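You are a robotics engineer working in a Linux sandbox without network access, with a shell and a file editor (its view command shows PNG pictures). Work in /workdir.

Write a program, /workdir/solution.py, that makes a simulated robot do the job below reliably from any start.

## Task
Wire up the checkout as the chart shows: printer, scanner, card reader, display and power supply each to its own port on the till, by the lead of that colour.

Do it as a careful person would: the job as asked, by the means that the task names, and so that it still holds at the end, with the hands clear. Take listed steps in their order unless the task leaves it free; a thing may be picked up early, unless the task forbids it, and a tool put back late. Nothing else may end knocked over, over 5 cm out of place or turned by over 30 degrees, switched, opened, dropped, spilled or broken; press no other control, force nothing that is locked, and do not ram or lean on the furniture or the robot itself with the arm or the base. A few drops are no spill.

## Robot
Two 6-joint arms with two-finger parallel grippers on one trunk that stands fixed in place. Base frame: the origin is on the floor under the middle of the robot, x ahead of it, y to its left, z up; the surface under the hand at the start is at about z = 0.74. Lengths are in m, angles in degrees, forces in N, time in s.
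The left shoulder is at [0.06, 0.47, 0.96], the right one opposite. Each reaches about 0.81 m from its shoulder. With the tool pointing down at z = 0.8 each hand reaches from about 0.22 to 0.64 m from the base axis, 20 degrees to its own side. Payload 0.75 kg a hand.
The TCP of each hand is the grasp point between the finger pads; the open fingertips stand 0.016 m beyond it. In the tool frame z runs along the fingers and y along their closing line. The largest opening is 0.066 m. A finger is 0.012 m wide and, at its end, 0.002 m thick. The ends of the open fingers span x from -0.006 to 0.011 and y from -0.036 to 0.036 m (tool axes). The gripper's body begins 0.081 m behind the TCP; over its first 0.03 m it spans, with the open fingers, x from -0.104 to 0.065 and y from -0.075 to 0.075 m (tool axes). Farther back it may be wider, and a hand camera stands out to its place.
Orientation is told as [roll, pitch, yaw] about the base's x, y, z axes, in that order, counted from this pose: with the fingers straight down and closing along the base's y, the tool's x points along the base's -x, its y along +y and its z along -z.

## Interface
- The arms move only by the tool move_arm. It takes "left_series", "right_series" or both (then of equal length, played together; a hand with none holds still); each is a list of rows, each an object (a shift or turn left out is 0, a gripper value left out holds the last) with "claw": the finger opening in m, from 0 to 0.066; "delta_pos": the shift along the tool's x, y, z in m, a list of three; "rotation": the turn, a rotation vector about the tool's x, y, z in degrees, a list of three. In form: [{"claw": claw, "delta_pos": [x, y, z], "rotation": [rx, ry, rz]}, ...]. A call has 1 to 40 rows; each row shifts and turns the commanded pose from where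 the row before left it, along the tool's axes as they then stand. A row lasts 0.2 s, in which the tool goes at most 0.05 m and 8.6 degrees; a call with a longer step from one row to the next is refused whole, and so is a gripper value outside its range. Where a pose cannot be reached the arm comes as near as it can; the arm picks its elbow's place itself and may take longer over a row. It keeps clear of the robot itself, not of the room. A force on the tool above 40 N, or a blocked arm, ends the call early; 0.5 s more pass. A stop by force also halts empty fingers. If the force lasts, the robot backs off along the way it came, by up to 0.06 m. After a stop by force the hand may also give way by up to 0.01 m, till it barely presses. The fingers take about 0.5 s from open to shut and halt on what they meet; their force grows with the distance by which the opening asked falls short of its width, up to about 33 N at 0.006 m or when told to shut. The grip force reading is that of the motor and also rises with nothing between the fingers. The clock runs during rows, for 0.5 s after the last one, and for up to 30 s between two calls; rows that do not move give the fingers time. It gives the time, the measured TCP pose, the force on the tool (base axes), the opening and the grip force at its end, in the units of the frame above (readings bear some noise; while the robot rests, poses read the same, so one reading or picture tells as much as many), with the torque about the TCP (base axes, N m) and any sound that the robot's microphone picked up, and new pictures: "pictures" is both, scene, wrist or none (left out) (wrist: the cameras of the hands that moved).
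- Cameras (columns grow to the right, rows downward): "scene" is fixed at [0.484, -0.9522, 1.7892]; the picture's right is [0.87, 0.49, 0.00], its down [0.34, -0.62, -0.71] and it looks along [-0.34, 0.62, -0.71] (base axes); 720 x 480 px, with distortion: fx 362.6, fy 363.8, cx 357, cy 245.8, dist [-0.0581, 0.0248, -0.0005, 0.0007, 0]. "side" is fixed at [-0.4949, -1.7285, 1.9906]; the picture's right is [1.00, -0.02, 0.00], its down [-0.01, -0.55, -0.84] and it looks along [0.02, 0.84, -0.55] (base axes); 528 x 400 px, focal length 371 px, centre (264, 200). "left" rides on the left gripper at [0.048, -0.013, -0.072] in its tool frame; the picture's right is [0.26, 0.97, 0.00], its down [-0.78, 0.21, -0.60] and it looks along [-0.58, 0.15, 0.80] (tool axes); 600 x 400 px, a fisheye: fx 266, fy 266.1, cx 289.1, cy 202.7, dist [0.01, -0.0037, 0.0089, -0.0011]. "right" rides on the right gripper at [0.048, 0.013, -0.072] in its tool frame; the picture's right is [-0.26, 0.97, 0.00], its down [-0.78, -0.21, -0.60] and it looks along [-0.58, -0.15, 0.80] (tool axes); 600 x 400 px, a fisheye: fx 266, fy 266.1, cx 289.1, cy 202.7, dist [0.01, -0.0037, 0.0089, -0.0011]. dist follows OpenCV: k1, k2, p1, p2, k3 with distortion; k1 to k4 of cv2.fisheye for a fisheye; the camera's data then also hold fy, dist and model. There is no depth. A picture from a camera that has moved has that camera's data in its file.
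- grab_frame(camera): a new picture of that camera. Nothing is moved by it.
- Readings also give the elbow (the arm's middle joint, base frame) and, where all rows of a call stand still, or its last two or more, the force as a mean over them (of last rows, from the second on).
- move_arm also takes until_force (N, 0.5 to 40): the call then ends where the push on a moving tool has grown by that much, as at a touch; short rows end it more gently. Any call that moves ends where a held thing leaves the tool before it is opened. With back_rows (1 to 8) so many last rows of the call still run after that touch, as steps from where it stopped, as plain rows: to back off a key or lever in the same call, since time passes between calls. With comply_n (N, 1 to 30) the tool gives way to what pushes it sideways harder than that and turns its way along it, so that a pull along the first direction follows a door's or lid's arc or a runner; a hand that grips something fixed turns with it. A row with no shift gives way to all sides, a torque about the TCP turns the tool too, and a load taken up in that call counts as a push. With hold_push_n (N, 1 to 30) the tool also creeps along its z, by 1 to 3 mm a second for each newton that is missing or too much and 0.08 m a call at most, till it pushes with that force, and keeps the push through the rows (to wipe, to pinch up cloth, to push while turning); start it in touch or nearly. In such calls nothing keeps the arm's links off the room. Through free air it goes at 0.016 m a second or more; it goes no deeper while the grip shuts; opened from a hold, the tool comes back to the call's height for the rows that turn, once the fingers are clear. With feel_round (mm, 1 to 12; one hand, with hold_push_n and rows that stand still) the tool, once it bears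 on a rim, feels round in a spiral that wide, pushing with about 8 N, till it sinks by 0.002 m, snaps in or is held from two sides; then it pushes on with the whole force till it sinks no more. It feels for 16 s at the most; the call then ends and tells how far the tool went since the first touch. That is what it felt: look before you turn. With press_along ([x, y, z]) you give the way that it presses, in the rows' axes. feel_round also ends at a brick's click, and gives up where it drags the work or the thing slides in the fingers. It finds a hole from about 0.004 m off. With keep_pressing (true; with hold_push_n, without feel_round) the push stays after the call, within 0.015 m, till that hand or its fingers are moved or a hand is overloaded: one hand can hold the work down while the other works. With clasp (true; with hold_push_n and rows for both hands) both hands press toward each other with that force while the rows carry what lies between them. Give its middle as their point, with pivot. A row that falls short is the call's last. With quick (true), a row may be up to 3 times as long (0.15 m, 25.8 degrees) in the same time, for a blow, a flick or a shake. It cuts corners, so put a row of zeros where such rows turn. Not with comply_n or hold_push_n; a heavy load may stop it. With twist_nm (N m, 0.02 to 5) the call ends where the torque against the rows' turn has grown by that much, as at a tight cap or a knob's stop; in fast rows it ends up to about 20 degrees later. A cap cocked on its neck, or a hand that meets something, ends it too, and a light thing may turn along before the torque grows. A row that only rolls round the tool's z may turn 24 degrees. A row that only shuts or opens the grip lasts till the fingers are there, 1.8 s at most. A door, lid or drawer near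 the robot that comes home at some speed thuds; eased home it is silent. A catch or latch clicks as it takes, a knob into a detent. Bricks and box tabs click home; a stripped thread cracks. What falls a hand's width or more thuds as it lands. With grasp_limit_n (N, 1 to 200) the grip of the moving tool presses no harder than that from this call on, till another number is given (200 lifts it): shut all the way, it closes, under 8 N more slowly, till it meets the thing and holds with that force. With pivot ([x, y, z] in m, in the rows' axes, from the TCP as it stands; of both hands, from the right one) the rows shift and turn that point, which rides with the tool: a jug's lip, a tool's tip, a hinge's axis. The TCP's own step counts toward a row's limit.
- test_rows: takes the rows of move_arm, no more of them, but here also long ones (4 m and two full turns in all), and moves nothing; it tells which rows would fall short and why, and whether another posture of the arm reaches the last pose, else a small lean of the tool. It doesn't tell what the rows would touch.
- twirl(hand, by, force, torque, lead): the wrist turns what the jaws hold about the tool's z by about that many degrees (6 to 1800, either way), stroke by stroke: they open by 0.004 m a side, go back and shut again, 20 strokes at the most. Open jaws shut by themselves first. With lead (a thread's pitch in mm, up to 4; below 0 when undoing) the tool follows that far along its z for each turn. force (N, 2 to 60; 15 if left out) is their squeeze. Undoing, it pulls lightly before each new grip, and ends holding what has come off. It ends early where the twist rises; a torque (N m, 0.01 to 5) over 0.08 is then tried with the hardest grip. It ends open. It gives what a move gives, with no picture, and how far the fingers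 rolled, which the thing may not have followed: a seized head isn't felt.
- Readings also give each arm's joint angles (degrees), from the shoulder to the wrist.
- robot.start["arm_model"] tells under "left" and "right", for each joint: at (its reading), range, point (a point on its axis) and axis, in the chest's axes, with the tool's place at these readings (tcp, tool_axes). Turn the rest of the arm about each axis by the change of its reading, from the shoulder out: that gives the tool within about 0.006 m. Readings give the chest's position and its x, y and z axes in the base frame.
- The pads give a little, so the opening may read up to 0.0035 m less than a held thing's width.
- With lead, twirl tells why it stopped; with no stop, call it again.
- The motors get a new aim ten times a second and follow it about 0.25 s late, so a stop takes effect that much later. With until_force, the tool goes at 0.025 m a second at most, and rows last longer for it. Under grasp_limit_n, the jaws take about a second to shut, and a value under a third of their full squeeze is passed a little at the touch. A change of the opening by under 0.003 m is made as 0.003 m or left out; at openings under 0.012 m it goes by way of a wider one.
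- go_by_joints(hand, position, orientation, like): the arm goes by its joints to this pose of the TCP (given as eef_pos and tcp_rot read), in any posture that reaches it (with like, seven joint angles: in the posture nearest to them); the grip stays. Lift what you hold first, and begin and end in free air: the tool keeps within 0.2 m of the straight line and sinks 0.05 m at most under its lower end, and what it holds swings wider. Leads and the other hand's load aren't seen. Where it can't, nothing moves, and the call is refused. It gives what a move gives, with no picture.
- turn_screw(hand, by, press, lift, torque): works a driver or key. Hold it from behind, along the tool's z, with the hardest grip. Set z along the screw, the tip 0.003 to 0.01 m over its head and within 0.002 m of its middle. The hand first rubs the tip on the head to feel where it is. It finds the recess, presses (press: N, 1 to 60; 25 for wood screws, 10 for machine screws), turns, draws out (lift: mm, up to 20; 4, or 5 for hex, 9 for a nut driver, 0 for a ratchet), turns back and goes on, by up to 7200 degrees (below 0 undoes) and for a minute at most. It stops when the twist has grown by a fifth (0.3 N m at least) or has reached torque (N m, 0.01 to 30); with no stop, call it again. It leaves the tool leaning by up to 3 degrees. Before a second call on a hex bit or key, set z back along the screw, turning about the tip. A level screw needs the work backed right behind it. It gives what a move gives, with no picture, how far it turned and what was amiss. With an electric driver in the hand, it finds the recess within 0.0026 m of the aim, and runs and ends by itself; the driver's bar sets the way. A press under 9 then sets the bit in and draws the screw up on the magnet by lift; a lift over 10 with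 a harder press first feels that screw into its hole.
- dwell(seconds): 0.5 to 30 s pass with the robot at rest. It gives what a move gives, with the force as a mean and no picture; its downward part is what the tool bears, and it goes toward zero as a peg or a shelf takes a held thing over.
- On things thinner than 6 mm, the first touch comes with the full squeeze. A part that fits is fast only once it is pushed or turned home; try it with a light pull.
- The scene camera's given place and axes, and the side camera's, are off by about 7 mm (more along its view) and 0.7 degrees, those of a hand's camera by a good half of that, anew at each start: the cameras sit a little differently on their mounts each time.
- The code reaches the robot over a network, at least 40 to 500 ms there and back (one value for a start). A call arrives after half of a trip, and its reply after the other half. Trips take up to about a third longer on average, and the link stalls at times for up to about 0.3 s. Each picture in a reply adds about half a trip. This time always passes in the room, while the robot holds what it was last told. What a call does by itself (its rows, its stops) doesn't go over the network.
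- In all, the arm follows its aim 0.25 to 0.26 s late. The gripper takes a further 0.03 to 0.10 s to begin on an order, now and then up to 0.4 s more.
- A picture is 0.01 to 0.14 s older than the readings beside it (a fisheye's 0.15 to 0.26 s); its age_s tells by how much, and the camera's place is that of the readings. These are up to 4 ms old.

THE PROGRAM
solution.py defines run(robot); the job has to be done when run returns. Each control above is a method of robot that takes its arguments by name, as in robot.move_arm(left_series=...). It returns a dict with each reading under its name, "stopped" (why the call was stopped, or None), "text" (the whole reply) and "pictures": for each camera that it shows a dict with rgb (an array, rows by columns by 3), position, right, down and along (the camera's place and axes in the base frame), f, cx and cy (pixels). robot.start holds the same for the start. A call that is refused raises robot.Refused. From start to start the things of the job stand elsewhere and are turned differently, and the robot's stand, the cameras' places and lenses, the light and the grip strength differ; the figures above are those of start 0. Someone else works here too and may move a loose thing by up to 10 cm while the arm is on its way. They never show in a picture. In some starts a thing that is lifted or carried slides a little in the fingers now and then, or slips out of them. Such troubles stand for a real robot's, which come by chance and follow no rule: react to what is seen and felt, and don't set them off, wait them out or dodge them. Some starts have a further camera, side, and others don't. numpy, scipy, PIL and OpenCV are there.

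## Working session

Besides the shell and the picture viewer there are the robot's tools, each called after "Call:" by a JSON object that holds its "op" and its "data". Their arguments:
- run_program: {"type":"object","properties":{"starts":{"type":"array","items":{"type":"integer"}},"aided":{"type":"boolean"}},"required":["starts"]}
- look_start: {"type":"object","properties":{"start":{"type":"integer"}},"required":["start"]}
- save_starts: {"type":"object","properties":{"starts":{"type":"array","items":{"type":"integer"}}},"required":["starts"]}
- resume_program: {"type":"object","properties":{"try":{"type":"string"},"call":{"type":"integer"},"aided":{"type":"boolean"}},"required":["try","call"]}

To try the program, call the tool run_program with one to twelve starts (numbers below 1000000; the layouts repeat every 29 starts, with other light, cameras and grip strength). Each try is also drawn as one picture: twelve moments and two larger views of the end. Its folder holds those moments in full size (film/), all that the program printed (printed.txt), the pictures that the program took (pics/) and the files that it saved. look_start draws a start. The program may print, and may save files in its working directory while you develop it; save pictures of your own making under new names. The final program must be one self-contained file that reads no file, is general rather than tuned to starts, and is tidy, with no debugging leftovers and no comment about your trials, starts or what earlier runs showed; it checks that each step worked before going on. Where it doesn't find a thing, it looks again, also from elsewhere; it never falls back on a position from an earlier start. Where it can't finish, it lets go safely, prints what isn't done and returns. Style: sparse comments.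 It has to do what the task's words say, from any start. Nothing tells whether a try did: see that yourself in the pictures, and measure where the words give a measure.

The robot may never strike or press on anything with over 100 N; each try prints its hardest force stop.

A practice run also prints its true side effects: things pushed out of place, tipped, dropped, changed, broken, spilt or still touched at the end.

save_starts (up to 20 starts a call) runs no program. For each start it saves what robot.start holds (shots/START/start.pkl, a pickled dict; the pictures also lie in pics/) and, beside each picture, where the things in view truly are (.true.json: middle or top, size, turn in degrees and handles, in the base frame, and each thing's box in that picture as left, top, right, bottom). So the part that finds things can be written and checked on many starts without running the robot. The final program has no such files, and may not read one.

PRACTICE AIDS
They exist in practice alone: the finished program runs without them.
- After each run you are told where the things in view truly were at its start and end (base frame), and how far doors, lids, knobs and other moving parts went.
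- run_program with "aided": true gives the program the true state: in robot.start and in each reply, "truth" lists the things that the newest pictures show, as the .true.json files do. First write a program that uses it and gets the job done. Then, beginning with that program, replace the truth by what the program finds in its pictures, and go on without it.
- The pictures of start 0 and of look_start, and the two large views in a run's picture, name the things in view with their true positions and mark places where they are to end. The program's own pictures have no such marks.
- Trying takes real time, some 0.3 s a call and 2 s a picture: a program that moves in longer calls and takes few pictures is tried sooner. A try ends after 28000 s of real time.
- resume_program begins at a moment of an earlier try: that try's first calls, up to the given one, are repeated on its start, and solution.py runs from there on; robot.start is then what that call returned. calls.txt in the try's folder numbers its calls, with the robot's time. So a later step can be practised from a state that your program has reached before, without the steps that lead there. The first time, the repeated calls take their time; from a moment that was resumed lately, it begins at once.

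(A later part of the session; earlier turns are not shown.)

```bash
cd /workdir && cat src/d_find.py src/c_zplug.py src/c_row.py
```

```text
# ---- Loose plugs and cables ----

CELL = 1.5 * MM
PLACES = np.stack(np.meshgrid(np.arange(TABLE_EDGE, 0.05, CELL), np.arange(-0.555, 0.7, CELL)), -1)
BRIGHT = ('red', 'blue', 'yellow')
FAINTNESS = {'grey': 0.55}
Found = namedtuple('Found', 'quality pose')


def lying(shape, x, y, degrees, on_side=False):
    return frame(rot_z(degrees * DEG) @ rot_x(90 * DEG * on_side), (x, y, shape.half[2 - on_side]))


def on_its_side(plug):
    return bool(abs(plug[2, 2]) < 0.7)


def turned(points, degrees):
    """Level points turned by each of these angles."""
    return (points @ [1, 1j] * np.exp(1j * DEG * np.asarray(degrees))[..., None])[..., None].view(float)


def read_map(image, places, corner=PLACES[0, 0], outside=0):
    return sample(np.pad(image, 1, constant_values=outside), np.atleast_2d((places[..., :2] - corner) / CELL) + 1)


def same_plug(shape, a, b):
    along, across, _ = np.abs(apply(inv(frame(rot_z(heading(a) * DEG), apply(a, shape.centre))), apply(b, shape.centre)))
    return along < 26 * MM and across < shape.half_width + 2 * MM


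def distinct(shape, plugs):
    kept = []
    for plug in sorted(plugs, key=lambda plug: -plug.quality):
        if not any(same_plug(shape, other.pose, plug.pose) for other in kept):
            kept.append(plug)
    return kept


class Ground:
    """A picture laid flat on the table: where it is in sight, and how much each place looks like each lead."""

    def __init__(self, view, solids):
        self.view, eye = view, view.camera[:3, 3]
        self.rows = np.abs(PLACES[:, 0, 1] - eye[1]) < 0.21
        self.places = PLACES[self.rows]
        x, y = np.moveaxis(self.places, -1, 0)
        points = np.stack([x, y, 4 * MM + 0 * x], -1)
        in_camera = apply(inv(view.camera), points)
        seen = view.sees(in_camera[::2, ::2]) & (np.linalg.norm(in_camera[::2, ::2], axis=-1) < 0.03 + 1.4 * eye[2])
        for solid in solids:
            seen &= ~blocked(solid, eye, points[::2, ::2] - eye, 1.5 * MM)
        self.seen = cv2.resize(seen.astype(np.float32), x.shape[::-1], interpolation=cv2.INTER_NEAREST)
        self.alike = {colour: likeness(view, colour) for colour in PLUGS}
        self.leads = {colour: sample(like, view.pixels(in_camera)).clip(0, 1) * self.seen for colour, like in self.alike.items()}
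        self.leads['grey'] *= (1 - cv2.dilate(self.leads['blue'], np.ones((3, 3)))) * (1 - self.leads['black'])
        self.leads['black'][x > -6 * MM] = 0

    def shown(self, colour, places, unseen):
        """How much these places look like the lead; where they are hidden, also by another lead, the value unseen."""
        seen = self.seen * np.min([1 - self.leads[other] for other in BRIGHT if other != colour], 0)
        return read_map(self.leads[colour] * seen + unseen * (1 - seen), places, self.places[0, 0], unseen)

    def shape_score(self, shape, middles, headings, half_width):
        """How much a body with a tail and bare surroundings shows at each middle (rows) and heading (columns)."""
        def mean(xs, ys, unseen):
            zone = turned(lattice(np.multiply(xs, MM), ys), headings)
            return self.shown(shape.colour, middles[:, None, None] + zone, unseen).mean(-1)

        inner, outer = half_width - 2 * MM, half_width + np.array([3, 4.5]) * MM
        body = [mean(np.add(x, (-3, 0, 3)), (-inner, 0, inner), 0.45) for x in (-9, 0, 9)]
        flanks = [mean(np.arange(-12, 13, 4), side * outer, 0.3) for side in (1, -1)]
        front = mean((20, 23, 26), np.array([-4, 0, 4]) * MM, 0.2)
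        shoulders = mean((-20, -23, -26), np.array([-6.5, 6.5]) * MM, 0.2)
        tail = mean((-17, -20, -23, -26, -29), [0], 0.6)
        return (0.5 * (np.min(body, 0) + np.mean(body, 0)) - 0.4 * np.min(flanks, 0) - 0.15 * np.max(flanks, 0)
                - 0.35 * front - 0.2 * shoulders + 0.35 * tail)

    def settle(self, shape, plug, span=3, turn=8):
        """Fits a lying plug's outline near this pose. Gives the pose, and the share of the outline that shows."""
        view, like, level = self.view, self.alike[shape.colour], plug[:3, :3].T @ rot_z(heading(plug) * DEG)
        steps = np.arange(-span, span + 0.1) * MM
        _, pose = search_plug(view, like, shape, inv(view.camera) @ plug, lattice(steps, steps, [0]) @ level.T,
                              [np.r_[0, 0, 0, level[:, 2] * a * DEG] for a in np.linspace(-turn, turn, 5)])
        give = 0.15 / view.camera[2, 3]
        spread = np.r_[np.abs(level) @ [3, 3, 0.6 * give], np.abs(level) @ [2 * give, give, 4]]
        pose, met, sought = track_plug(view, like, shape, pose, spread, (3, 2))
        return view.camera @ pose, met / max(sought, 35)

    def looks(self, shape, plug):
        """How much the picture shows an even top, a metal nose and a tail of the lead's colour at this pose."""
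        view, side, faint = self.view, on_its_side(plug), FAINTNESS.get(shape.colour, 0)
        level = inv(view.camera) @ frame(rot_z(heading(plug) * DEG) @ rot_y(-np.arcsin(plug[2, 0])), plug[:3, 3])
        middle = np.array([-1, 0, 1]) * MM
        top, nose, tail = (view.pixels(apply(level, lattice(np.multiply(xs, MM), ys, [z])))[:, None] for xs, ys, z in (
            (np.arange(-27, -2, 2), np.linspace(-1, 1, 5) * (shape.half[1 + side] - 2.8 * MM), shape.half[2 - side]),
            ((4, 6, 8), middle, shape.nose_half[1 - side]), ((-33, -36, -39), middle, 2.5 * MM)))
        light = np.log(sample(view.relative, top).max(-1) + 0.03)
        glint = np.log(sample(view.relative, nose).max() + 0.03) - light.mean()
        top, nose, tail = (sample(self.alike[shape.colour], uv).clip(0, 1).mean() for uv in (top, nose, tail))
        looks = 0.5 * top + 0.3 * tail - 0.3 * nose - min(light.std(), 0.3) - (0.05 + 0.4 * faint) * side
        if shape.colour == 'black':
            looks += 0.5 * min(glint - 0.6, 0) + 0.5 * min(light.mean() + 1.15, 0) - light.std()
        return looks + faint

    def plugs(self, shape):
        """The plugs of this colour that lie in the picture; a clear one has a quality of about 2.7."""
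        blob = cv2.GaussianBlur(self.leads[shape.colour], (0, 0), 2.2)
        middles = self.places[(blob > 0.42) & (self.places[..., 0] < 0.03)][:3000]
        headings, found = np.arange(0, 360, 12), []
        if not len(middles):
            return found
        scores = np.max([self.shape_score(shape, middles, headings, half) for half in shape.half[1:]], 0)
        for _ in range(8):
            i, j = np.unravel_index(scores.argmax(), scores.shape)
            if scores[i, j] < 0.7 - FAINTNESS.get(shape.colour, 0) / 4:
                break
            for side in (False, True)[:1 + (shape.colour != 'black')]:
                plug, share = self.settle(shape, lying(shape, *middles[i], headings[j], side) @ shift(shape.length / 2))
                found.append(Found(share + scores[i, j] + self.looks(shape, plug), plug))
            along, across = np.abs(turned(middles - middles[i], -headings[j])).T
            scores[np.ix_((along < 10 * MM) & (across < 6 * MM), np.abs(wrap(headings - headings[j])) < 50)] = 0
        return distinct(shape, [plug for plug in found if plug.quality > 1.5])


class Table:
    """What was last seen on the table: a map of each lead, and its loose plugs."""

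    def __init__(self):
        self.leads = {colour: np.zeros(PLACES.shape[:2], np.float32) for colour in PLUGS}
        self.plugs = {colour: [] for colour in PLUGS}

    def update(self, ground):
        for colour, shape in PLUGS.items():
            self.leads[colour][ground.rows] += ground.seen * (ground.leads[colour] - self.leads[colour][ground.rows])
            new, spine = ground.plugs(shape), lattice(np.linspace(-0.04, 0.01, 6), [-0.006, 0.006], [0])
            old = [plug for plug in self.plugs[colour]
                   if read_map(ground.seen, apply(plug.pose, spine), ground.places[0, 0]).min() < 0.5]
            self.plugs[colour] = distinct(shape, new + old)

    def forget(self, pose):
        for plugs in self.plugs.values():
            plugs[:] = [plug for plug in plugs if np.linalg.norm((plug.pose - pose)[:2, 3]) > 0.01]

    def taken(self, *but):
        """A map of the places on which a lead lies."""
        return np.max([np.clip(2 * lead - 0.5, 0, 1) for colour, lead in self.leads.items() if colour not in but], 0)

    def strands(self, colour):
        """Places on the middle line of a lead's cable, and its headings there."""
        lead = cv2.GaussianBlur(self.leads[colour], (0, 0), 1.5)
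        xx, yy, xy = (cv2.GaussianBlur(cv2.Sobel(lead, -1, *order) / 4, (0, 0), 1.5) for order in ((2, 0), (0, 2), (1, 1)))
        ridge = np.hypot(xx - yy, 2 * xy)
        thin = cv2.blur(lead, (11, 11)) < 0.75 * lead
        on = thin & (xx + yy < -0.03) & (ridge > -0.7 * (xx + yy)) & (lead > 0.85 * cv2.dilate(lead, np.ones((3, 3))))
        on &= PLACES[..., 0] < -0.02
        return PLACES[on], 0.5 * np.arctan2(2 * xy, xx - yy)[on] / DEG


# ---- Plugs ----

# In mm: the body's length, half width, half height and corner radius; the nose's length, half width and
# half height; the strain relief's length and end radii. A plug's frame sits at the foot of its nose, x forward.
SHAPES = {'grey': (30.3, 8.55, 5.05, 2.9, 8.8, 6.15, 1.1, 10, 4.2, 2.8),
          'red': (30.3, 8.58, 5.05, 2.9, 8.8, 6.15, 1.1, 10, 4.2, 2.8),
          'blue': (29.9, 7.5, 6.45, 2.5, 12.1, 5.95, 3.95, 10, 4.2, 2.8),
          'yellow': (30, 10.7, 5.55, 2.45, 8.6, 7.15, 1.5, 10, 4.2, 2.8),
          'black': (29.7, 5.8, 6, 2.3, 9.7, 2.6, 2.6, 10, 4.2, 2.8)}


def box_planes(centre, half):
    return np.c_[np.vstack([np.eye(3), -np.eye(3)]), np.r_[-np.add(centre, half), np.subtract(centre, half)]]


def box_outline(centre, half, radius, eye, counts):
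    """Rows of (point, direction, normal) on the outline of a rounded box as seen from eye."""
    inner, rows = np.subtract(half, radius), []
    for axis, along in enumerate(np.eye(3)):
        others = [k for k in range(3) if k != axis]
        for signs in ((1, 1), (1, -1), (-1, 1), (-1, -1)):
            middle = np.array(centre, float)
            middle[others] += inner[others] * signs
            out = unit(np.cross(along, middle - eye))
            out *= np.sign(out[others] @ signs)
            if (out[others] * signs >= 0).all():
                rows += [(middle + radius * out + along * inner[axis] * ((2 * k + 1) / counts[axis] - 1) * 0.95, along, out)
                         for k in range(counts[axis])]
    return rows


class Shape:
    def __init__(self, colour, sizes):
        self.colour = colour
        self.length, self.half_width, self.half_height, self.radius, self.nose, *rest = np.array(sizes) * MM
        self.nose_half, self.relief, self.relief_radii = rest[:2], rest[2], rest[3:]
        self.centre, self.half = (-self.length / 2, 0, 0), np.array([self.length / 2, self.half_width, self.half_height])
        self.body = box_planes(self.centre, self.half)
        self.whole = box_planes((-0.018, 0, 0), self.half + [0.014, 0.002, 0.002])

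    def outline(self, eye):
        """The plug's outline as seen from eye; the sign is -1 on the plastic and 0 on the metal."""
        body = box_outline(self.centre, self.half, self.radius, eye, (12, 8, 3))
        round_nose = self.nose_half[0] == self.nose_half[1]
        nose = box_outline((self.nose / 2, 0, 0), (self.nose / 2, *self.nose_half), 0.999 * self.nose_half[0] * round_nose,
                           eye, (3, 1, 0) if round_nose else (4, 6, 1))
        relief = []
        for u in np.linspace(0.15, 0.85, 5):
            middle = np.array([-self.length - u * self.relief, 0, 0])
            out = unit(np.cross([1, 0, 0], middle - eye))
            relief += [(middle + s * out * np.interp(u, (0, 1), self.relief_radii), (1, 0, 0), s * out) for s in (1, -1)]
        edges = Edges([(*row, -1) for row in body + relief] + [(*row, 0) for row in nose])
        part = np.repeat([0, 1, 2], [len(body), len(relief), len(nose)])
        rays = edges.at - eye
        cone = box_planes((-self.length - self.relief, 0, 0), (self.relief, 3.6 * MM, 3 * MM))
        edges.clear = ~np.choose(part, [blocked(cone, eye, 2 * rays), blocked(self.body, eye, 2 * rays, 0.3 * MM),
                                        blocked(self.body, eye, 2 * rays, 0.1 * MM)])
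        return edges


PLUGS = {colour: Shape(colour, sizes) for colour, sizes in SHAPES.items()}
TABLE_EDGE = -0.265
TABLE = lattice(np.arange(TABLE_EDGE + 0.01, -0.015, 0.006), np.arange(-0.55, 0.6, 0.006), [0])


def table_colour(view):
    """The bare table's colour at each pixel, as a smooth field that is fitted where the table shows."""
    points = apply(inv(view.camera), TABLE)
    points = points[view.sees(points, 3 * MM) & (np.linalg.norm(points, axis=1) < 0.12 + 1.2 * view.camera[2, 3])]
    if len(points) < 20:
        return np.full(3, view.grey.mean(), np.float32)

    def terms(uv):
        u, v = np.moveaxis(uv - middle, -1, 0) / 200
        return np.stack([1 + 0 * u, u, v, u * u, u * v, v * v], -1)

    uv = view.pixels(points)
    middle, logs = uv.mean(0), np.log(sample(view.rgb, uv[:, None])[:, 0] + 1)
    fit = np.vstack([np.median(logs, 0), np.zeros((5, 3))])
    for bright, tinted in ((0.2, 0.04), (0.1, 0.02), (0.07, 0.015), (0.07, 0.015)):
        off = logs - terms(uv) @ fit
        weight = 1 / (1 + (off.mean(1) / bright) ** 2 + (off.std(1) / tinted) ** 2) ** 2
        weighted = terms(uv).T * weight
        fit = np.linalg.solve(weighted @ terms(uv) + np.diag([0, 1, 1, 2, 2, 2]), weighted @ logs)
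    height, width = view.grey.shape
    grid = lattice(np.linspace(10, width - 10, 30), np.linspace(10, height - 10, 20)).clip(uv.min(0), uv.max(0))
    return cv2.resize(np.exp(terms(grid) @ fit).reshape(20, 30, 3).astype(np.float32), (width, height))


def likeness(view, colour):
    """How much each pixel looks like a lead of this colour: about 0 for the bare table, 1 for the lead."""
    if view.relative is None:
        view.relative = view.rgb / table_colour(view)
    red, green, blue = np.moveaxis(view.relative, -1, 0)
    value = view.relative.max(-1) + 0.03
    if colour == 'grey':
        tint = cv2.GaussianBlur((blue - (red + green) / 2) / value / 0.055, (0, 0), 0.7)
        plain = np.clip((value - 0.22) / 0.12, 0, 1) * np.clip(3 - np.abs(red - green) / value / 0.03, 0, 1)
        return np.clip(np.minimum(tint, 4.5 - tint), -0.3, 1.2) * plain
    if colour == 'black':
        return np.clip((0.7 - value) / 0.25, 0, 1) * np.clip(2 - np.ptp(view.relative, axis=-1) / 0.08, 0, 1)
    lead = {'red': red - 1.6 * green, 'yellow': np.minimum(0.8 * red, green) - blue, 'blue': blue - green}[colour]
    return np.clip(lead / value / 0.3, 0, 1)


def plug_edges(view, like, edges, pose, reach, faint):
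    """Like View.find_edges, for colour edges at which the likeness falls off outward."""
    uv, normal, grid, steps, _ = view.across(edges, pose, reach + 2)
    colours, alike = sample(view.rgb, grid).mean(2), sample(like, grid).mean(2)
    rise = np.linalg.norm(colours[:, 2:] - colours[:, :-2], axis=-1)
    plastic = edges.sign[:, None] < 0
    if faint:
        rise = np.where(plastic, 0.4 * rise + 60 * (alike[:, :-2] - alike[:, 2:]), rise)
    fall = np.where(plastic, np.clip(2 * (alike[:, :-8] - alike[:, 8:]), 0, 1), 1)
    offset, strength = best_peak(rise[:, 2:-2], steps[4:-4], reach, fall)
    return uv + offset[:, None] * normal, normal, strength


def track_plug(view, like, shape, pose, spread, reaches=(5, 3, 2)):
    """Refines a plug's pose (camera frame) on its outline. Gives it, and the edges met and looked for."""
    x, middle = np.zeros(6), shift(-shape.length / 2)
    before, after = pose @ middle, inv(middle)
    for reach in reaches:
        pose = before @ twist(x * UNIT) @ after
        edges = shape.outline(inv(pose)[:3, 3])
        uv, normal, strength = plug_edges(view, like, edges, pose, reach, shape.colour == 'grey')
        visible = edges.clear & view.sees(apply(pose, edges.at), 0.2 * MM)
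        use = visible & (strength > 4)
        if use.sum() < 12:
            return pose, 0, max(visible.sum(), 1)
        x, r, _ = robust_fit(
            lambda x: view.misfit(apply(before @ twist(x * UNIT) @ after, edges.at[use]), uv[use], normal[use]),
            x, spread, max(reach / 6, 0.4))
    return before @ twist(x * UNIT) @ after, np.sum(np.abs(r) < 0.9), visible.sum()


def search_plug(view, like, shape, pose, shifts, turns):
    """Among turns (twists about its middle) and shifts of a pose (camera frame), where a plug shows best."""
    middle, best = shift(-shape.length / 2), (-np.inf, pose)
    gap = 2 * np.linalg.norm(pose[:3, 3]) / view.focal[0]
    for turn in turns:
        turned = pose @ middle @ twist(turn) @ inv(middle)
        edges = shape.outline(inv(turned)[:3, 3])
        use = edges.clear & (edges.sign < 0)
        inner, outer = (sample(like, view.pixels(apply(turned, edges.at[use] + s * edges.out[use] + shifts[:, None])))
                        for s in (-gap, gap))
        score = (inner - outer).mean(1)
        if score.max() > best[0]:
            best = score.max(), turned @ shift(*shifts[score.argmax()])
    return best


# ---- The row of devices ----

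# The sockets from left to right (printer, scanner, the till's five, card reader, display, power supply),
# each with the lead that the chart gives it.
SOCKET_Y = np.array([345, 195, 90, 45, 0, -45, -90, -185, -290, -385]) * MM
SOCKET_LEAD = ['grey', 'red', 'grey', 'red', 'blue', 'yellow', 'black', 'blue', 'yellow', 'black']
SOCKET_Z = 40 * MM
PALE_DEVICES = (0, 8)
HOLE = {'grey': (6.72, 2.88), 'red': (6.72, 2.88), 'blue': (6.62, 4.53), 'yellow': (7.63, 2.88), 'black': (3.06, 3.06)}
DARK_FEET = ((195, 33), (0, 118), (-185, 35), (-385, 28))


def row_edges():
    rows = []
    for k, y in enumerate(SOCKET_Y / MM):
        plate, (a, b) = 1 if k in PALE_DEVICES else -1, HOLE[SOCKET_LEAD[k]]
        for s in (1, -1):
            rows += [((0, y + u, 40.1 + 9.65 * s), (0, 1, 0), (0, 0, s), plate) for u in np.linspace(-12, 12, 7)]
            rows += [((0, y + 15.1 * s, 40 + u), (0, 0, 1), (0, s, 0), plate) for u in (-6, -2, 2, 6)]
            if a > b:
                rows += [((0, y + u * a, 40 + b * s), (0, 1, 0), (0, 0, s), 1) for u in (-0.45, 0, 0.45)]
                rows += [((0, y + a * s, 40), (0, 0, 1), (0, s, 0), 1)]
            else:
                rows += [((0, y + a * s * c, 40 + a * s * n), (0, -n, c), (0, s * c, s * n), 1)
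                         for c, n in ((1, 0), (0.707, 0.707), (0, 1), (-0.707, 0.707))]
    for y, half in DARK_FEET:
        rows += [((1.6, y + u, 1), (0, 1, 0), (0, 0, -1), 1) for u in np.linspace(6 - half, half - 6, half // 5)]
    return Edges([(np.array(at) * MM, *rest) for at, *rest in rows])


ROW = row_edges()


def track_row(view, camera, spread, reaches, hidden=None):
    """Refines the camera's pose on the row's edges. Gives it, its information, and the edges met and looked for."""
    x = np.zeros(6)
    for reach in reaches:
        to_camera = inv(camera @ twist(x * UNIT))
        uv, normal, strength, scale = view.find_edges(ROW, to_camera, reach)
        visible = view.sees(apply(to_camera, ROW.at)) & (scale > 0.55)
        if hidden:
            visible &= ~hidden(apply(to_camera, ROW.at))
        use = visible & (strength > 3)
        if use.sum() < 12:
            return camera, np.zeros((6, 6)), 0, max(visible.sum(), 1)
        x, r, information = robust_fit(
            lambda x: view.misfit(apply(inv(camera @ twist(x * UNIT)), ROW.at[use]), uv[use], normal[use]),
            x, spread, max(reach / 8, 0.25))
    return camera @ twist(x * UNIT), information, np.sum(np.abs(r) < 0.6), visible.sum()


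def search_row(view, camera, span):
    """The shift of the camera, within span (mm), at which the row's edges show best."""
    use = view.sees(apply(inv(camera), ROW.at))
    if use.sum() < 12:
        return camera
    axes = [np.arange(-s, s + 0.1, step) * MM for s, step in zip(span, (3, 1.5, 1.5))]
    shifts = np.stack(np.meshgrid(*axes), -1).reshape(-1, 1, 3)
    a, b = (sample(view.grey, view.pixels(apply(inv(camera), ROW.at[use] + s * ROW.out[use] - shifts)))
            for s in (1.3 * MM, -1.3 * MM))
    score = np.tanh((a - b) * ROW.sign[use] / (0.15 * (a + b) + 2)).sum(1)
    return shift(*shifts[score.argmax(), 0]) @ camera


def plate_peaks(view):
    """Likely socket plates: their (y, z) on the assumed front of the row, their pixels and their scores."""
    y, z = np.meshgrid(view.camera[1, 3] + 0.3 - np.arange(600) * MM, 0.12 - np.arange(170) * MM)
    points = apply(inv(view.camera), np.stack([0 * y, y, z], -1))
    uv = view.pixels(points)
    image = np.log(sample(view.grey, uv) + 8)
    best = np.full(image.shape, -1, np.float32)
    for size in (0.68, 0.76, 0.85, 0.95, 1.07, 1.2, 1.35, 1.5):
        a, b = int(21 * size), int(15 * size)
        u, v = np.abs(np.meshgrid(np.arange(-a, a + 1) / size, np.arange(-b, b + 1) / size))
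        plate = cv2.GaussianBlur(((u < 15) & (v < 10)) - 0.7 * ((u < 5.5) & (v < 2.8)), (0, 0), 1)
        padded = cv2.copyMakeBorder(image, b, b, a, a, cv2.BORDER_REPLICATE)
        best = np.maximum(best, cv2.matchTemplate(padded, plate.astype(np.float32), cv2.TM_CCOEFF_NORMED))
    window = np.ones((15, 25))
    best[cv2.erode(view.sees(points).astype(np.uint8), window) == 0] = -1
    i, j = np.nonzero((best == cv2.dilate(best, window)) & (best > 0.5))
    top = np.argsort(-best[i, j])[:14]
    i, j = i[top], j[top]
    return np.c_[y[i, j], z[i, j]], uv[i, j], best[i, j]


def lock_row(view):
    """The camera's pose from the plates in a picture of the till, when the row's place is only roughly known."""
    places, uv, scores = plate_peaks(view)
    places = places - [view.camera[1, 3], 0]
    matches = {}
    for three in combinations(np.argsort(-places[:, 0]), 3):
        y, z = places[list(three)].T
        gaps = -np.diff(y)
        if gaps.min() < 0.025 or gaps.max() > 0.075 or abs(z[1] - np.interp(-y[1], -y[::2], z[::2])) > 0.003:
            continue
        for first in (2, 3, 4):
            pairs = dict(zip(range(first, first + 3), three))
            for grown in (0.06, 0.11, 0.16):
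                known, (y, z) = SOCKET_Y[list(pairs)], places[list(pairs.values())].T
                terms = np.vstack([np.c_[known, np.ones(len(y)), -known * y], [0, 0, 0.0015]])
                h = np.linalg.lstsq(terms, np.r_[y, 0], rcond=None)[0]
                want_y = (h[0] * SOCKET_Y + h[1]) / (1 + h[2] * SOCKET_Y)
                want_z = np.c_[want_y, np.ones(10)] @ np.linalg.lstsq(np.c_[y, np.ones(len(y))], z, rcond=None)[0]
                for k in set(range(10)) - set(pairs) - set(PALE_DEVICES):
                    gap = np.abs(known - SOCKET_Y[k]).min()
                    off = np.hypot(places[:, 0] - want_y[k], 1.5 * (places[:, 1] - want_z[k]))
                    if gap < grown and off.min() < 0.003 + 0.1 * gap:
                        pairs[k] = off.argmin()
            matches[tuple(sorted(pairs.items()))] = scores[list(pairs.values())].sum()
    best = None, 0
    for pairs in sorted(matches, key=matches.get)[-3:]:
        sockets, peaks = np.array(pairs).T
        points = np.c_[0 * sockets, SOCKET_Y[sockets], SOCKET_Z + 0 * sockets]
        start = view.camera[:3, 3] * [1, 0, 1] + [0, np.mean(SOCKET_Y[sockets] - places[peaks, 0]), 0]

        def camera(x):
            return frame((twist(x) @ view.camera)[:3, :3], start + x[:3])

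        fit = least_squares(lambda x: np.r_[(view.pixels(apply(inv(camera(x)), points)) - uv[peaks]).ravel(),
                                            x / [0.05, 0.1, 0.008, 0.07, 0.06, 0.08]], np.zeros(6))
        pose, _, met, sought = track_row(view, camera(fit.x), np.array([15.0] * 3 + [4] * 3), (4, 3, 2))
        if met > max(best[1], 0.75 * sought, 110):
            best = pose, met
    return best[0]
```

```bash
cd /workdir && cat src/a_geom.py src/b_view.py; cat x5.py rec.py build.sh; cat tr.py pk.py rl.py
```

```text
"""Wires up the checkout: each lead is found, taken by its plugs and pushed into its two sockets.

All places are kept in the frame of the row of devices: its origin is on the table below the till's
middle port, x goes into the devices, y to the left and z up. The hand cameras measure that frame.
"""
from collections import namedtuple
from itertools import combinations, product

import cv2
import numpy as np
from scipy.optimize import least_squares
from scipy.spatial import ConvexHull
from scipy.spatial.transform import Rotation

MM, DEG = 1e-3, np.pi / 180
UNIT = np.array([MM] * 3 + [DEG] * 3)
DOWN = np.diag([-1.0, 1.0, -1.0])


# ---- Geometry ----

def frame(rotation=np.eye(3), position=(0, 0, 0)):
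    pose = np.eye(4)
    pose[:3, :3], pose[:3, 3] = rotation, position
    return pose


def shift(x=0, y=0, z=0):
    return frame(position=(x, y, z))


def rot_x(a):
    c, s = np.cos(a), np.sin(a)
    return np.array([[1, 0, 0], [0, c, -s], [0, s, c]])


def rot_y(a):
    c, s = np.cos(a), np.sin(a)
    return np.array([[c, 0, s], [0, 1, 0], [-s, 0, c]])


def rot_z(a):
    c, s = np.cos(a), np.sin(a)
    return np.array([[c, -s, 0], [s, c, 0], [0, 0, 1]])


def twist(v):
    return frame(cv2.Rodrigues(np.array(v[3:6], float))[0], v[:3])


def untwist(pose):
    return np.r_[pose[:3, 3], Rotation.from_matrix(pose[:3, :3]).as_rotvec()]


def inv(pose):
    return frame(pose[:3, :3].T, -pose[:3, :3].T @ pose[:3, 3])


def apply(pose, points):
    return np.asarray(points) @ pose[:3, :3].T + pose[:3, 3]


def unit(v):
    return v / (np.linalg.norm(v, axis=-1, keepdims=True) + 1e-12)


def orthonormal(columns):
    u, _, vt = np.linalg.svd(np.array(columns, float).T)
    return u @ vt


def hand_pose(position, pitch=0, yaw=0, lean=0):
    return frame(rot_z(yaw * DEG) @ rot_x(lean * DEG) @ rot_y(pitch * DEG) @ DOWN, position)


def hand_angles(pose):
    """The pitch, yaw and lean of hand_pose."""
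    return Rotation.from_matrix(pose[:3, :3] @ DOWN).as_euler('ZXY', degrees=True)[[2, 0, 1]]


def heading(pose):
    return np.arctan2(pose[1, 0], pose[0, 0]) / DEG


def wrap(degrees):
    return (degrees + 180) % 360 - 180


def between(a, b, u):
    turn = untwist(inv(a) @ b) * [0, 0, 0, u, u, u]
    return frame((a @ twist(turn))[:3, :3], a[:3, 3] + u * (b[:3, 3] - a[:3, 3]))


def lattice(*axes):
    return np.stack(np.meshgrid(*axes), -1).reshape(-1, len(axes))


def linearise(f, n):
    r = f(np.zeros(n))
    return r, np.stack([(f(step) - r) / 1e-3 for step in np.eye(n) * 1e-3], 1)


# ---- Kinematics (base frame; side is +1 for the left arm, -1 for the right) ----

UPPER_ARM, FOREARM, HAND = np.array([0.0596, 0, 0.3]), 0.3, 0.1998
LIMITS = np.array([[-175, -104, 2, -175, -105, -175], [175, 70, 178, 175, 126, 175]]) * DEG


def chain(side, q):
    """The tool's pose, and a point on each joint's axis with the axis."""
    shoulder = np.array([0.06, 0.47 * side, 0.96])
    r1 = rot_z(-side * q[0])
    r3 = r1 @ rot_y(q[1] + q[2])
    r4 = r3 @ rot_z(-side * q[3])
    r6 = r4 @ rot_y(q[4]) @ rot_z(-side * q[5])
    elbow = shoulder + r1 @ rot_y(q[1]) @ UPPER_ARM
    wrist = elbow + r3[:, 2] * FOREARM
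    axes = [[0, 0, -side], r1[:, 1], r1[:, 1], -side * r3[:, 2], r4[:, 1], -side * r6[:, 2]]
    return frame(r6, wrist + r6[:, 2] * HAND), np.array([shoulder] * 2 + [elbow] + [wrist] * 3), np.array(axes)


def forward(side, q):
    return chain(side, q)[0]


def inverse(side, pose):
    """Joint angles for a pose; beyond its reach the arm is stretched toward it."""
    w = pose[:3, 3] - pose[:3, 2] * HAND - [0.06, 0.47 * side, 0.96]
    upper, bend = np.linalg.norm(UPPER_ARM), np.arctan2(UPPER_ARM[0], UPPER_ARM[2])
    elbow = np.arccos(np.clip((w @ w - upper ** 2 - FOREARM ** 2) / (2 * upper * FOREARM), -1, 1))
    azimuth = np.arctan2(w[1], w[0])
    q2 = np.arctan2(np.hypot(w[0], w[1]), w[2]) - bend
    q2 -= np.arctan2(FOREARM * np.sin(elbow), upper + FOREARM * np.cos(elbow))
    m = (rot_z(azimuth) @ rot_y(q2 + elbow + bend)).T @ pose[:3, :3]
    return np.array([-side * azimuth, q2, elbow + bend, -side * np.arctan2(m[1, 2], m[0, 2]),
                     np.arccos(np.clip(m[2, 2], -1, 1)), -side * np.arctan2(m[2, 1], -m[2, 0])])


def jacobian(side, q, point):
    _, on_axis, axes = chain(side, q)
    return np.vstack([np.cross(axes, point - on_axis).T, axes.T])


def weight_torques(side, q):
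    tool, on_axis, axes = chain(side, q)
    shoulder, elbow, wrist = on_axis[1:4]
    links = [(0.8, 0.3 * shoulder + 0.7 * elbow, 2), (0.7, 0.4 * elbow + 0.6 * wrist, 3),
             (0.65, wrist + 0.09 * tool[:3, 2] - 0.013 * tool[:3, 0], 6)]
    return sum(np.sum(np.cross(at - on_axis, [0, 0, -9.81 * mass]) * axes, 1) * (np.arange(6) < joints)
               for mass, at, joints in links)


# ---- Pictures ----

def sample(image, uv):
    grid = uv.astype(np.float32).reshape(uv.shape[0], -1, 2)
    values = cv2.remap(image, grid, None, cv2.INTER_LINEAR, borderMode=cv2.BORDER_REPLICATE)
    return values.reshape(uv.shape[:-1] + image.shape[2:])


def blocked(planes, eye, rays, margin=0.0):
    """Which segments from eye to eye + ray pass through the convex solid with these planes."""
    slope = rays @ planes[:, :3].T
    at = (margin - planes[:, :3] @ eye - planes[:, 3]) / np.where(np.abs(slope) < 1e-12, 1e-12, slope)
    return np.where(slope < 0, at, 0).max(-1, initial=0) < np.where(slope > 0, at, 1).min(-1, initial=1)


# One finger in the tool frame (mm), with y counted from its pad.
BLADE = [(-0.65, 0, 15.3), (9, 0, 15.3), (8.6, 1.5, 16), (-0.65, 1.5, 15.3), (-26.1, 7, -54),
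         (18, 21.8, -30), (18, 5, -30), (-24, 27, -54), (15, 7, -54)]
KNUCKLE = [(x, y, z) for y in (8, 29) for x, z in ((18, -32), (25, -39), (27, -50), (19, -90), (-24, -90), (-24, -52))]
FINGER = [ConvexHull(np.array(part) * MM).equations for part in (BLADE, KNUCKLE)]
FINGER_EDGES = [((-0.65, -0.09, 15.2), (-26.1, 6.98, -54), (-1, -1, 0), np.linspace(0.03, 0.9, 24)),
                ((-0.65, -0.09, 15.2), (11, 0.08, 15.47), (0, -1, 1), np.linspace(0.2, 0.8, 5)),
                ((8.6, 0.96, 17.5), (18, 21.75, -30), (1, 1, 1), np.linspace(0.04, 0.6, 16))]


def best_peak(rise, steps, reach, trust=1.0):
    """The place and height of each row's best peak, favouring the middle."""
    a, b, c = rise[:, :-2], rise[:, 1:-1], rise[:, 2:]
    height = ((b >= a) & (b >= c)) * b * trust
    pick = np.arange(len(rise)), np.argmax(height * np.exp(-0.5 * (steps / reach) ** 2), 1)
    a, b, c = a[pick], b[pick], c[pick]
    return steps[pick[1]] + 0.5 * np.clip(0.5 * (a - c) / np.minimum(a - 2 * b + c, -1e-6), -1, 1), height[pick]


class Edges:
    """Points on edges, each with the edge's direction, its outward normal and the sign of its contrast."""

    def __init__(self, rows):
        self.at, self.along, self.out, self.sign = (np.array(column, float) for column in zip(*rows))


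class View:
    """A hand camera's picture with the arm's state; camera is its pose in the row's frame."""

    def __init__(self, picture, arm):
        self.rgb = cv2.GaussianBlur(picture['rgb'].astype(np.float32), (0, 0), 0.7)
        self.grey, self.relative = self.rgb.mean(2), None
        self.focal = np.array([picture['f'], picture['fy']])
        self.centre = np.array([picture['cx'], picture['cy']])
        self.lens = picture['dist']
        self.arm, self.q, self.reading, self.opening = arm, arm.q, arm.reading, arm.opening
        self.camera = arm.pose() @ arm.mount

    def pixels(self, points):
        radius = np.hypot(points[..., 0], points[..., 1]) + 1e-12
        angle = np.arctan2(radius, points[..., 2])
        a2, k = angle * angle, self.lens
        bent = angle * (1 + a2 * (k[0] + a2 * (k[1] + a2 * (k[2] + a2 * k[3]))))
        return points[..., :2] * (bent / radius)[..., None] * self.focal + self.centre

    def framed(self, uv, margin=6):
        inside = (uv > margin).all(-1) & (uv < np.array(self.grey.shape[::-1]) - 1 - margin).all(-1)
        return inside & (np.linalg.norm(uv - self.centre, axis=-1) < 290)

    def sees(self, points, margin=1.2 * MM):
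        """Which points (camera frame) are in the picture and not behind a finger."""
        seen = self.framed(self.pixels(points))
        rays = points @ self.arm.mount[:3, :3].T
        for mirror in ([1, 1, 1], [1, -1, 1]):
            for part in FINGER:
                seen &= ~blocked(part, self.arm.mount[:3, 3] * mirror - [0, self.opening / 2, 0], rays * mirror, margin)
        return seen

    def across(self, edges, pose, reach):
        """For a model at pose (camera frame): its pixels, normals, search lines, their steps, and pixels per mm."""
        uv = self.pixels(apply(pose, edges.at))
        along = unit(self.pixels(apply(pose, edges.at + 1e-4 * edges.along)) - uv)
        normal = along[:, ::-1] * [1, -1]
        scale = np.sum(normal * (self.pixels(apply(pose, edges.at + MM * edges.out)) - uv), 1)
        normal *= np.sign(scale)[:, None]
        steps = np.arange(-reach, reach + 0.01, 0.5)
        grid = uv[:, None, None] + steps[:, None, None] * normal[:, None, None] + [[-1], [0], [1]] * along[:, None, None]
        return uv, normal, grid, steps, np.abs(scale)

    def find_edges(self, edges, pose, reach):
        """Where the model's edges are found in the picture, their normals, strengths and pixels per mm."""
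        uv, normal, grid, steps, scale = self.across(edges, pose, reach + 1)
        profile = sample(self.grey, grid).mean(2)
        offset, strength = best_peak((profile[:, 2:] - profile[:, :-2]) * edges.sign[:, None], steps[2:-2], reach)
        return uv + offset[:, None] * normal, normal, strength, scale

    def misfit(self, points, found, normal):
        return np.sum((self.pixels(points) - found) * normal, 1)


def robust_fit(residuals, x, spread, scale):
    """Gauss-Newton steps with Cauchy weights and a prior about zero. Gives x, the misfits and their information."""
    for _ in range(4):
        r, jac = linearise(lambda d: residuals(x + d), len(x))
        weighted = jac.T / (scale ** 2 + r ** 2)
        x = x - np.linalg.solve(weighted @ jac + np.diag(spread ** -2.0), weighted @ r + x / spread ** 2)
    return x, residuals(x), weighted @ jac


def fit_mount(views, guess):
    """The camera's true place on the hand, from the outlines of the fingers."""
    models = [Edges([((np.add(a, np.subtract(b, a) * u) * MM + [0, view.opening / 2, 0]) * mirror,
                      unit(np.subtract(b, a)) * mirror, np.multiply(out, mirror), 1)
                     for mirror in ([1, 1, 1], [1, -1, 1]) for a, b, out, us in FINGER_EDGES for u in us])
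              for view in views]
    x = np.zeros(6)
    for reach in (30, 20, 12, 8, 5, 3, 3):
        found = []
        for view, edges in zip(views, models):
            uv, normal, strength, _ = view.find_edges(edges, inv(guess @ twist(x * UNIT)), reach)
            far_side = (edges.at[:, 1] * guess[1, 3] > 0) & (edges.out[:, 0] <= 0) & (view.opening < 0.03)
            use = (strength > 8) & view.framed(uv) & ~far_side
            found.append((view, edges.at[use], uv[use], normal[use]))
        x, r, _ = robust_fit(lambda x: np.concatenate([view.misfit(apply(inv(guess @ twist(x * UNIT)), at), uv, normal)
                                                       for view, at, uv, normal in found]),
                             x, np.array([2.5, 2.5, 5, 0.3, 0.3, 0.3]), max(reach / 10, 0.3))
    return guess @ twist(x * UNIT), np.sum(np.abs(r) < 0.5) / sum(len(edges.at) for edges in models)


LIMIT = 1500
ORDERS = [[(2, -1), (0, 1), (9, 1), (6, 1), (7, 1), (4, 1), (5, -1), (8, 1), (1, 1), (3, 1)],
          [(9, 1), (6, 1), (1, 1), (3, 1), (0, 1), (2, 1), (7, 1), (4, 1), (5, -1), (8, 1)],
          [(6, -1), (9, 1), (7, 1), (4, 1), (2, 1), (0, 1), (5, -1), (8, 1), (1, -1), (3, 1)]]
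_plain = run
def run(robot):
    n = int(robot.start['left_eef_pos'][0] * 1e4 + robot.start['right_eef_pos'][1] * 1e4) % 3
    ORDER[:] = ORDERS[n]; TRACE.append(('info', 'order', n))
    _plain(robot)


import pickle as _pk
TRACE = []
LOG = []
class Rec:
    def __init__(s,r): s.r=r; s.start=r.start; s.Refused=r.Refused; s.log=LOG; LOG.append(('start',{},r.start))
    def __getattr__(s,n):
        def f(**k):
            o=getattr(s.r,n)(**k); s.log.append((n,k,o)); return o
        return f
def note(tag, view, *more):
    view.truth = LOG[-1][2].get('truth', [])
    TRACE.append(('view', tag, view.arm.name, len(LOG) - 1, view.camera, view.opening, *more)); return view
def step(tag, arm, *more):
    TRACE.append(('step', tag, len(LOG) - 1, arm.force, *more))
_run=run
def run(robot):
    r=Rec(robot)
    try: _run(r)
    finally:
        _pk.dump(r.log,open('log.pkl','wb')); _pk.dump(globals().get('TRACE'),open('trace.pkl','wb'))
#!/bin/bash
cd /workdir; cat src/[a-z]_*.py "$@" > solution.py; cat src/[a-z]_*.py > core.py; echo "TRACE=[]" >> core.py; python -m py_compile solution.py
from core import *
import pickle,sys,re,os
np.set_printoptions(precision=1,suppress=True,linewidth=250)
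def load(d): return pickle.load(open(d+'/log.pkl','rb')), pickle.load(open(d+'/trace.pkl','rb'))
def P(p): return f'({p[0,3]*1000:.0f},{p[1,3]*1000:.0f},{heading(p):.0f}{"S" if on_its_side(p) else ""})'
def short(s):
    for k,v in (('does not lie','moved'),('between the fingers','noshow'),('do not hold','grip'),('in the fingers','inhand'),('not go in','NOTIN'),('halfway','HALF'),('in reach','noreach'),('blocked','blocked'),('force on the tool','force'),('left the','slipped'),('leaves','slipped')):
        if k in s: return ('r:' if s.startswith('recover') else '')+(v if 'shifted' not in s else 'shifted')
    return s[:90]
if __name__=='__main__':
  show=sys.argv[1]
  for d in sys.argv[2:]:
    d,*rng=d.split(':'); a,b=map(int,rng) if rng else (0,99999)
    T=pickle.load(open(d+'/trace.pkl','rb')); line=''; i=0; print('\n=====',d,[t for t in T if t[0]=='cal'][0][1][:3,3]*1000,[t[2] for t in T if t[:2]==('info','order')],end=' ')
    for t in T:
        if t[0]=='view': i=t[3]
        if t[0]=='step': i=t[2]
        if not a<=i<=b: continue
        w=''
        if t[0]=='plan':
            kind='' if t[7] is None else 'tug' if t[6]=='cable' else 'rel'
            w=(f'\n#{t[8]} {kind}{t[1]} {t[3][0]}{t[2]} {t[4]:.1f} {P(t[5])}'+(f'->{t[7][:2,3]*1000}{hand_angles(t[7])[1]:.0f}' if kind else '') if 'v' in show else f'| #{t[8]} {kind}{t[1]}{"S" if on_its_side(t[5]) else ""}')
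        if t[0]=='view' and t[1]=='close' and 'c' in show: w=f'c{t[8]:.2f}'
        if t[0]=='grasp' and 'g' in show: w=f'g{t[1][:3]}{"C" if t[2] else ""}'
        if t[0]=='opening' and ('o' in show or abs(t[1]-t[2]+.001)>.0009): w=f'o{(t[1]-t[2])*1000:.1f}'
        if t[0]=='align' and 'h' in show: w=f'A{t[1][:3]}{t[2]}/{t[3]}'
        if t[0]=='view' and t[1]=='hand' and 'h' in show: w=f'H{t[8]}/{t[9]}'
        if t[0]=='view' and t[1]=='stuck': w='x'+(f'#{i}' if 'v' in show else '')
        if t[0]=='trouble': w=short(t[2])
        if t[0]=='seated': w='OK'
        if t[0]=='info' and t[1]!='order': w=short(str(t[1:]))
        if t[0]=='step' and t[1] in show:
            e=t[4]; w=f'{t[1]}{e[0]:.1f},{e[1]:.1f},{e[2]:.1f}'+(f'({t[5][0]:.0f},{t[5][1]:.0f},{t[5][2]:.0f}|{np.linalg.norm(t[3]):.0f})'+('!' if 'snap' in t[7] else '') if t[1]=='p' else '')
        if w: print(w,end=' ')
from an13c import *
from tr import short
def episodes(d):
    L,T=load(d); E=[]
    for t in T:
        if t[0]=='plan': E.append(dict(plan=t,views={},out=None,g=None,o=[]))
        if not E: continue
        e=E[-1]
        if t[0]=='view' and e['out'] is None: e['views'].setdefault(t[1],t[3])
        if t[0]=='grasp': e['g']=t[1]
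        if t[0]=='opening': e['o'].append((t[1]-t[2])*1000)
        if t[0]=='trouble' and e['out'] is None: e['out']=short(t[2])
        if t[0]=='seated': e['out']='OK'
    return E
def nearest(v,c,p):
    tr=[(np.linalg.norm((inv(true_row(v.arm.row))@np.r_[x['centre'],1])[:2]-apply(p,[-.015,0,0])[:2]),x) for x in v.truth if x['name']==c+' plug']
    return min(tr,key=lambda t:t[0]) if tr else (1,None)
if __name__=='__main__':
    want=sys.argv[1].split(','); ims=[]
    for d in sorted(sum((glob.glob(a) for a in sys.argv[2:]),[])):
        V={v.i:v for v in views(d,['hover','close'])}; last=None
        for e in episodes(d):
            p=e['plan']; c=SOCKET_LEAD[p[1]]; out=e['out']
            if out=='grip': out='griptug' if p[6]=='cable' else 'grip' if len(e['o'])<=2 else 'lost'
            if out not in want or (out=='grip' and abs(e['g'][2])>5) : continue
            if last is not None and np.linalg.norm((last-p[5])[:2,3])<.02: continue
            last=p[5]; v=V.get(e['views'].get('close',e['views'].get('hover')))
            if v is None: continue
            pose=v.more[1]; T=inv(v.camera)@pose; dist,x=nearest(v,c,pose)
            im=crop(v,PLUGS[c],T,0.045*266/np.linalg.norm(T[:3,3]),190,dots=p[6]!='cable',text='')
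            cv2.putText(im,f"{out} {e['o'][0] if e['o'] else 0:.0f} l{p[2][1]} {'S' if on_its_side(pose) else ''} z{e['g'][2] if e['g'] is not None else 0:.0f}",(3,170),0,.45,(0,0,255))
            if x: cv2.putText(im,f"d{dist*1000:.0f} z{(x['foot_top_z'][0]-.74)*1000:.0f}-{(x['foot_top_z'][1]-.74)*1000:.0f} t{x['tilt']}",(3,185),0,.45,(0,0,255))
            ims.append(im)
    print(len(ims)); mont(ims[:48],'v/a.png',8)
from pk import *
def roll_of(x):
    w,h,l=x['size']; ext=x['foot_top_z'][1]-x['foot_top_z'][0]; t=x['tilt']*DEG
    return (ext-l*abs(np.cos(t)))/np.sin(t)*1000
if __name__=='__main__':
  for d in sorted(sum((glob.glob(a) for a in sys.argv[1:]),[])):
    L,T=load(d); row=true_row([t for t in T if t[0]=='cal'][0][1]); out={c:'' for c in PLUGS}
    for e in episodes(d):
        p=e['plan']; c=SOCKET_LEAD[p[1]]; i=e['views'].get('hover')
        if i is None: continue
        tr=[(np.linalg.norm((inv(row)@np.r_[x['centre'],1])[:2]-p[5][:2,3]),x) for x in L[i][2]['truth'] if x['name']==c+' plug' and x['centre'][2]<.775]
        kind='t' if p[6]=='cable' else 'r' if p[7] is not None else str(p[1])
        if tr:
            x=min(tr,key=lambda t:t[0])[1]; s=f"{roll_of(x):.0f}"
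        else: s='?'
        res={'OK':'!',None:'','shifted':'s','grip':'g','moved':'m'}.get(e['out'],'x')
        out[c]+=f' {s}:{kind}{res}'
    print(d[-2:],' |'.join(f' {c[:3]}{out[c]}' for c in ('grey','red','blue','yellow')))
```

View /workdir/start0/pics/000_scene.png

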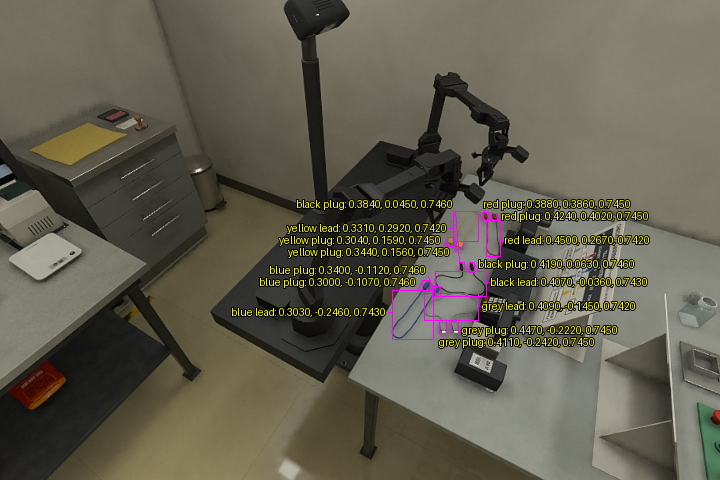

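```bash
cd /workdir && cat mos.py an13c.py lay.py tx.py | head -150; ls runs | tail -40; ls v | head -50; ls shots | head -50
```

```text
from vw import *
import glob
def mosaic(vs,res=1.5):
    y,x=np.meshgrid(np.arange(560,-560,-res)*MM,np.arange(40,-310,-res)*MM); P=np.stack([x,y,0*x+.003],-1)
    acc=np.zeros(P.shape); W=np.zeros(x.shape)
    for v in vs:
        c=apply(inv(v.camera),P); s=v.sees(c[::3,::3],3*MM); s=cv2.resize(s.astype(np.uint8),x.shape[::-1],interpolation=cv2.INTER_NEAREST)
        w=s*np.linalg.norm(c,axis=-1)**-8; im=sample(v.raw.astype(np.float32),v.pixels(c)); im*=170/np.median(im[(s>0)&(x<-.02)&(x>-.25)&(np.abs(y-v.camera[1,3])<.2)],0)
        acc+=w[...,None]*im; W+=w
    return (acc/(W[...,None]+1e-9)).clip(0,255).astype(np.uint8)[...,::-1].copy()
if __name__=='__main__':
    ims=[]
    for d in sys.argv[1:]:
        vs=list(views(d,['down']))
        for part in (vs[:7],vs[-7:]):
            im=mosaic(part); cv2.putText(im,d[-2:],(5,20),0,.7,(0,0,255),2); ims.append(im)
    mont(ims,'v/a.png',2)
from vw import *
import glob
np.set_printoptions(precision=1,suppress=True,linewidth=250)
def true_row(row): return shift(round((row[0,3]-.495)/.05)*.05+.495,round((row[1,3]-.04)/.05)*.05+.04,.74)
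def true_plug(v,c):
    tr=[x for x in v.truth if x['name']==c+' plug']
    if not tr: return None
    x=max(tr,key=lambda x:x['centre'][2])
    return inv(true_row(v.arm.row))@frame(rot_z((x['yaw']+90)*DEG)@rot_y((x['tilt']-90)*DEG*SG),x['centre'])@shift(x['size'][2]/2-PLUGS[c].nose)
SG=-1
if __name__=='__main__':
  R={}
  for d in sorted(glob.glob('runs/013*')):
    L,T=load(d); al={}
    last=None
    for t in T:
        if t[0]=='view': last=t[3]
        if t[0]=='align': al[last]=t
    for v in views(d,['hand']):
        c,H,m,n=v.more[:4]; tp=true_plug(v,c)
        if tp is None or v.i not in al or m<.5*n or al[v.i][2]<.65*al[v.i][3]: continue
        est=v.camera@inv(v.arm.mount)@H@twist(al[v.i][1]*UNIT); sh=PLUGS[c]
        e=np.r_[(apply(est,[sh.nose,0,0])-apply(tp,[sh.nose,0,0]))*1000,(apply(est,[-.016,0,0])-apply(tp,[-.016,0,0]))[2]*1000,(np.arcsin(est[2,0])-np.arcsin(tp[2,0]))/DEG,np.arcsin(est[2,0])/DEG,np.arcsin(tp[2,0])/DEG,heading(est)-heading(tp)]
        R.setdefault((c,v.arm.name),[]).append(e)
  for k,e in sorted(R.items()):
    e=np.array(e); print(k,len(e),'med',np.median(e,0),'sd',e.std(0), 'corr',np.corrcoef(e[:,5],e[:,6])[0,1].round(2))
from core import *
import pickle,json,glob
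from mont import mont
np.set_printoptions(precision=0,suppress=True,linewidth=200)
def things(s):
    out={}
    for f in glob.glob(f'shots/{s}/pics/*.true.json'):
        for t in json.load(open(f))['things']: out[(t['name'],tuple(t['centre']))]=t
    return list(out.values())
if __name__=='__main__':
  for st in (29,41):
    T=pickle.load(open(f'runs/011_start{st}/trace.pkl','rb')); print(st,[t for t in T if t[0]=='cal'][0][1][:3,3]*1000)
  for s in range(29):
    T=things(s); ch=[t for t in T if 'chart' in t['name']]
    print(s,[np.array(c['centre'][:2])*1000 for c in ch],' '.join(f"{t['name'][:3]}({t['centre'][0]*1000:.0f},{t['centre'][1]*1000:.0f},{(t['yaw']+270)%360-180:.0f})" for t in sorted(T,key=lambda t:t['name']) if 'plug' in t['name']))
import pickle,sys,numpy as np
d=sys.argv[1]; L=pickle.load(open(d+'/log.pkl','rb'))
for i in sys.argv[2:]:
    n,k,o=L[int(i)]; arm='left' if 'left_series' in k else 'right'
    t=[l for l in o['text'].split('\n') if not l.startswith(('left','right','chest','head','time','truth'))]
    print(i,n,len(k.get(arm+'_series',[])),o['time_s'],arm,o[arm+'_eef_pos'],o[arm+'_tcp_rot'],o[arm+'_wrist_force'],o[arm+'_joint angles'],o[arm+'_opening'],' '.join(t)[:400])
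005_start38
005_start39
005_start40
006_start29
006_start30
006_start31
007_start29
008_start29
008_start30
008_start41
008_start42
009_start29
009_start30
009_start41
010_start29
011_start29
011_start41
012_start29
012_start41
013_start29
013_start30
013_start31
013_start32
013_start33
013_start34
013_start35
013_start41
014_start43
014_start44
014_start45
014_start46
014_start47
014_start48
014_start49
014_start50
014_start51
014_start52
014_start53
014_start54
015_start43
a.png
b.png
0
1
10
11
12
13
14
15
16
17
18
19
2
20
21
22
23
24
25
26
27
28
3
4
5
6
7
8
9
```

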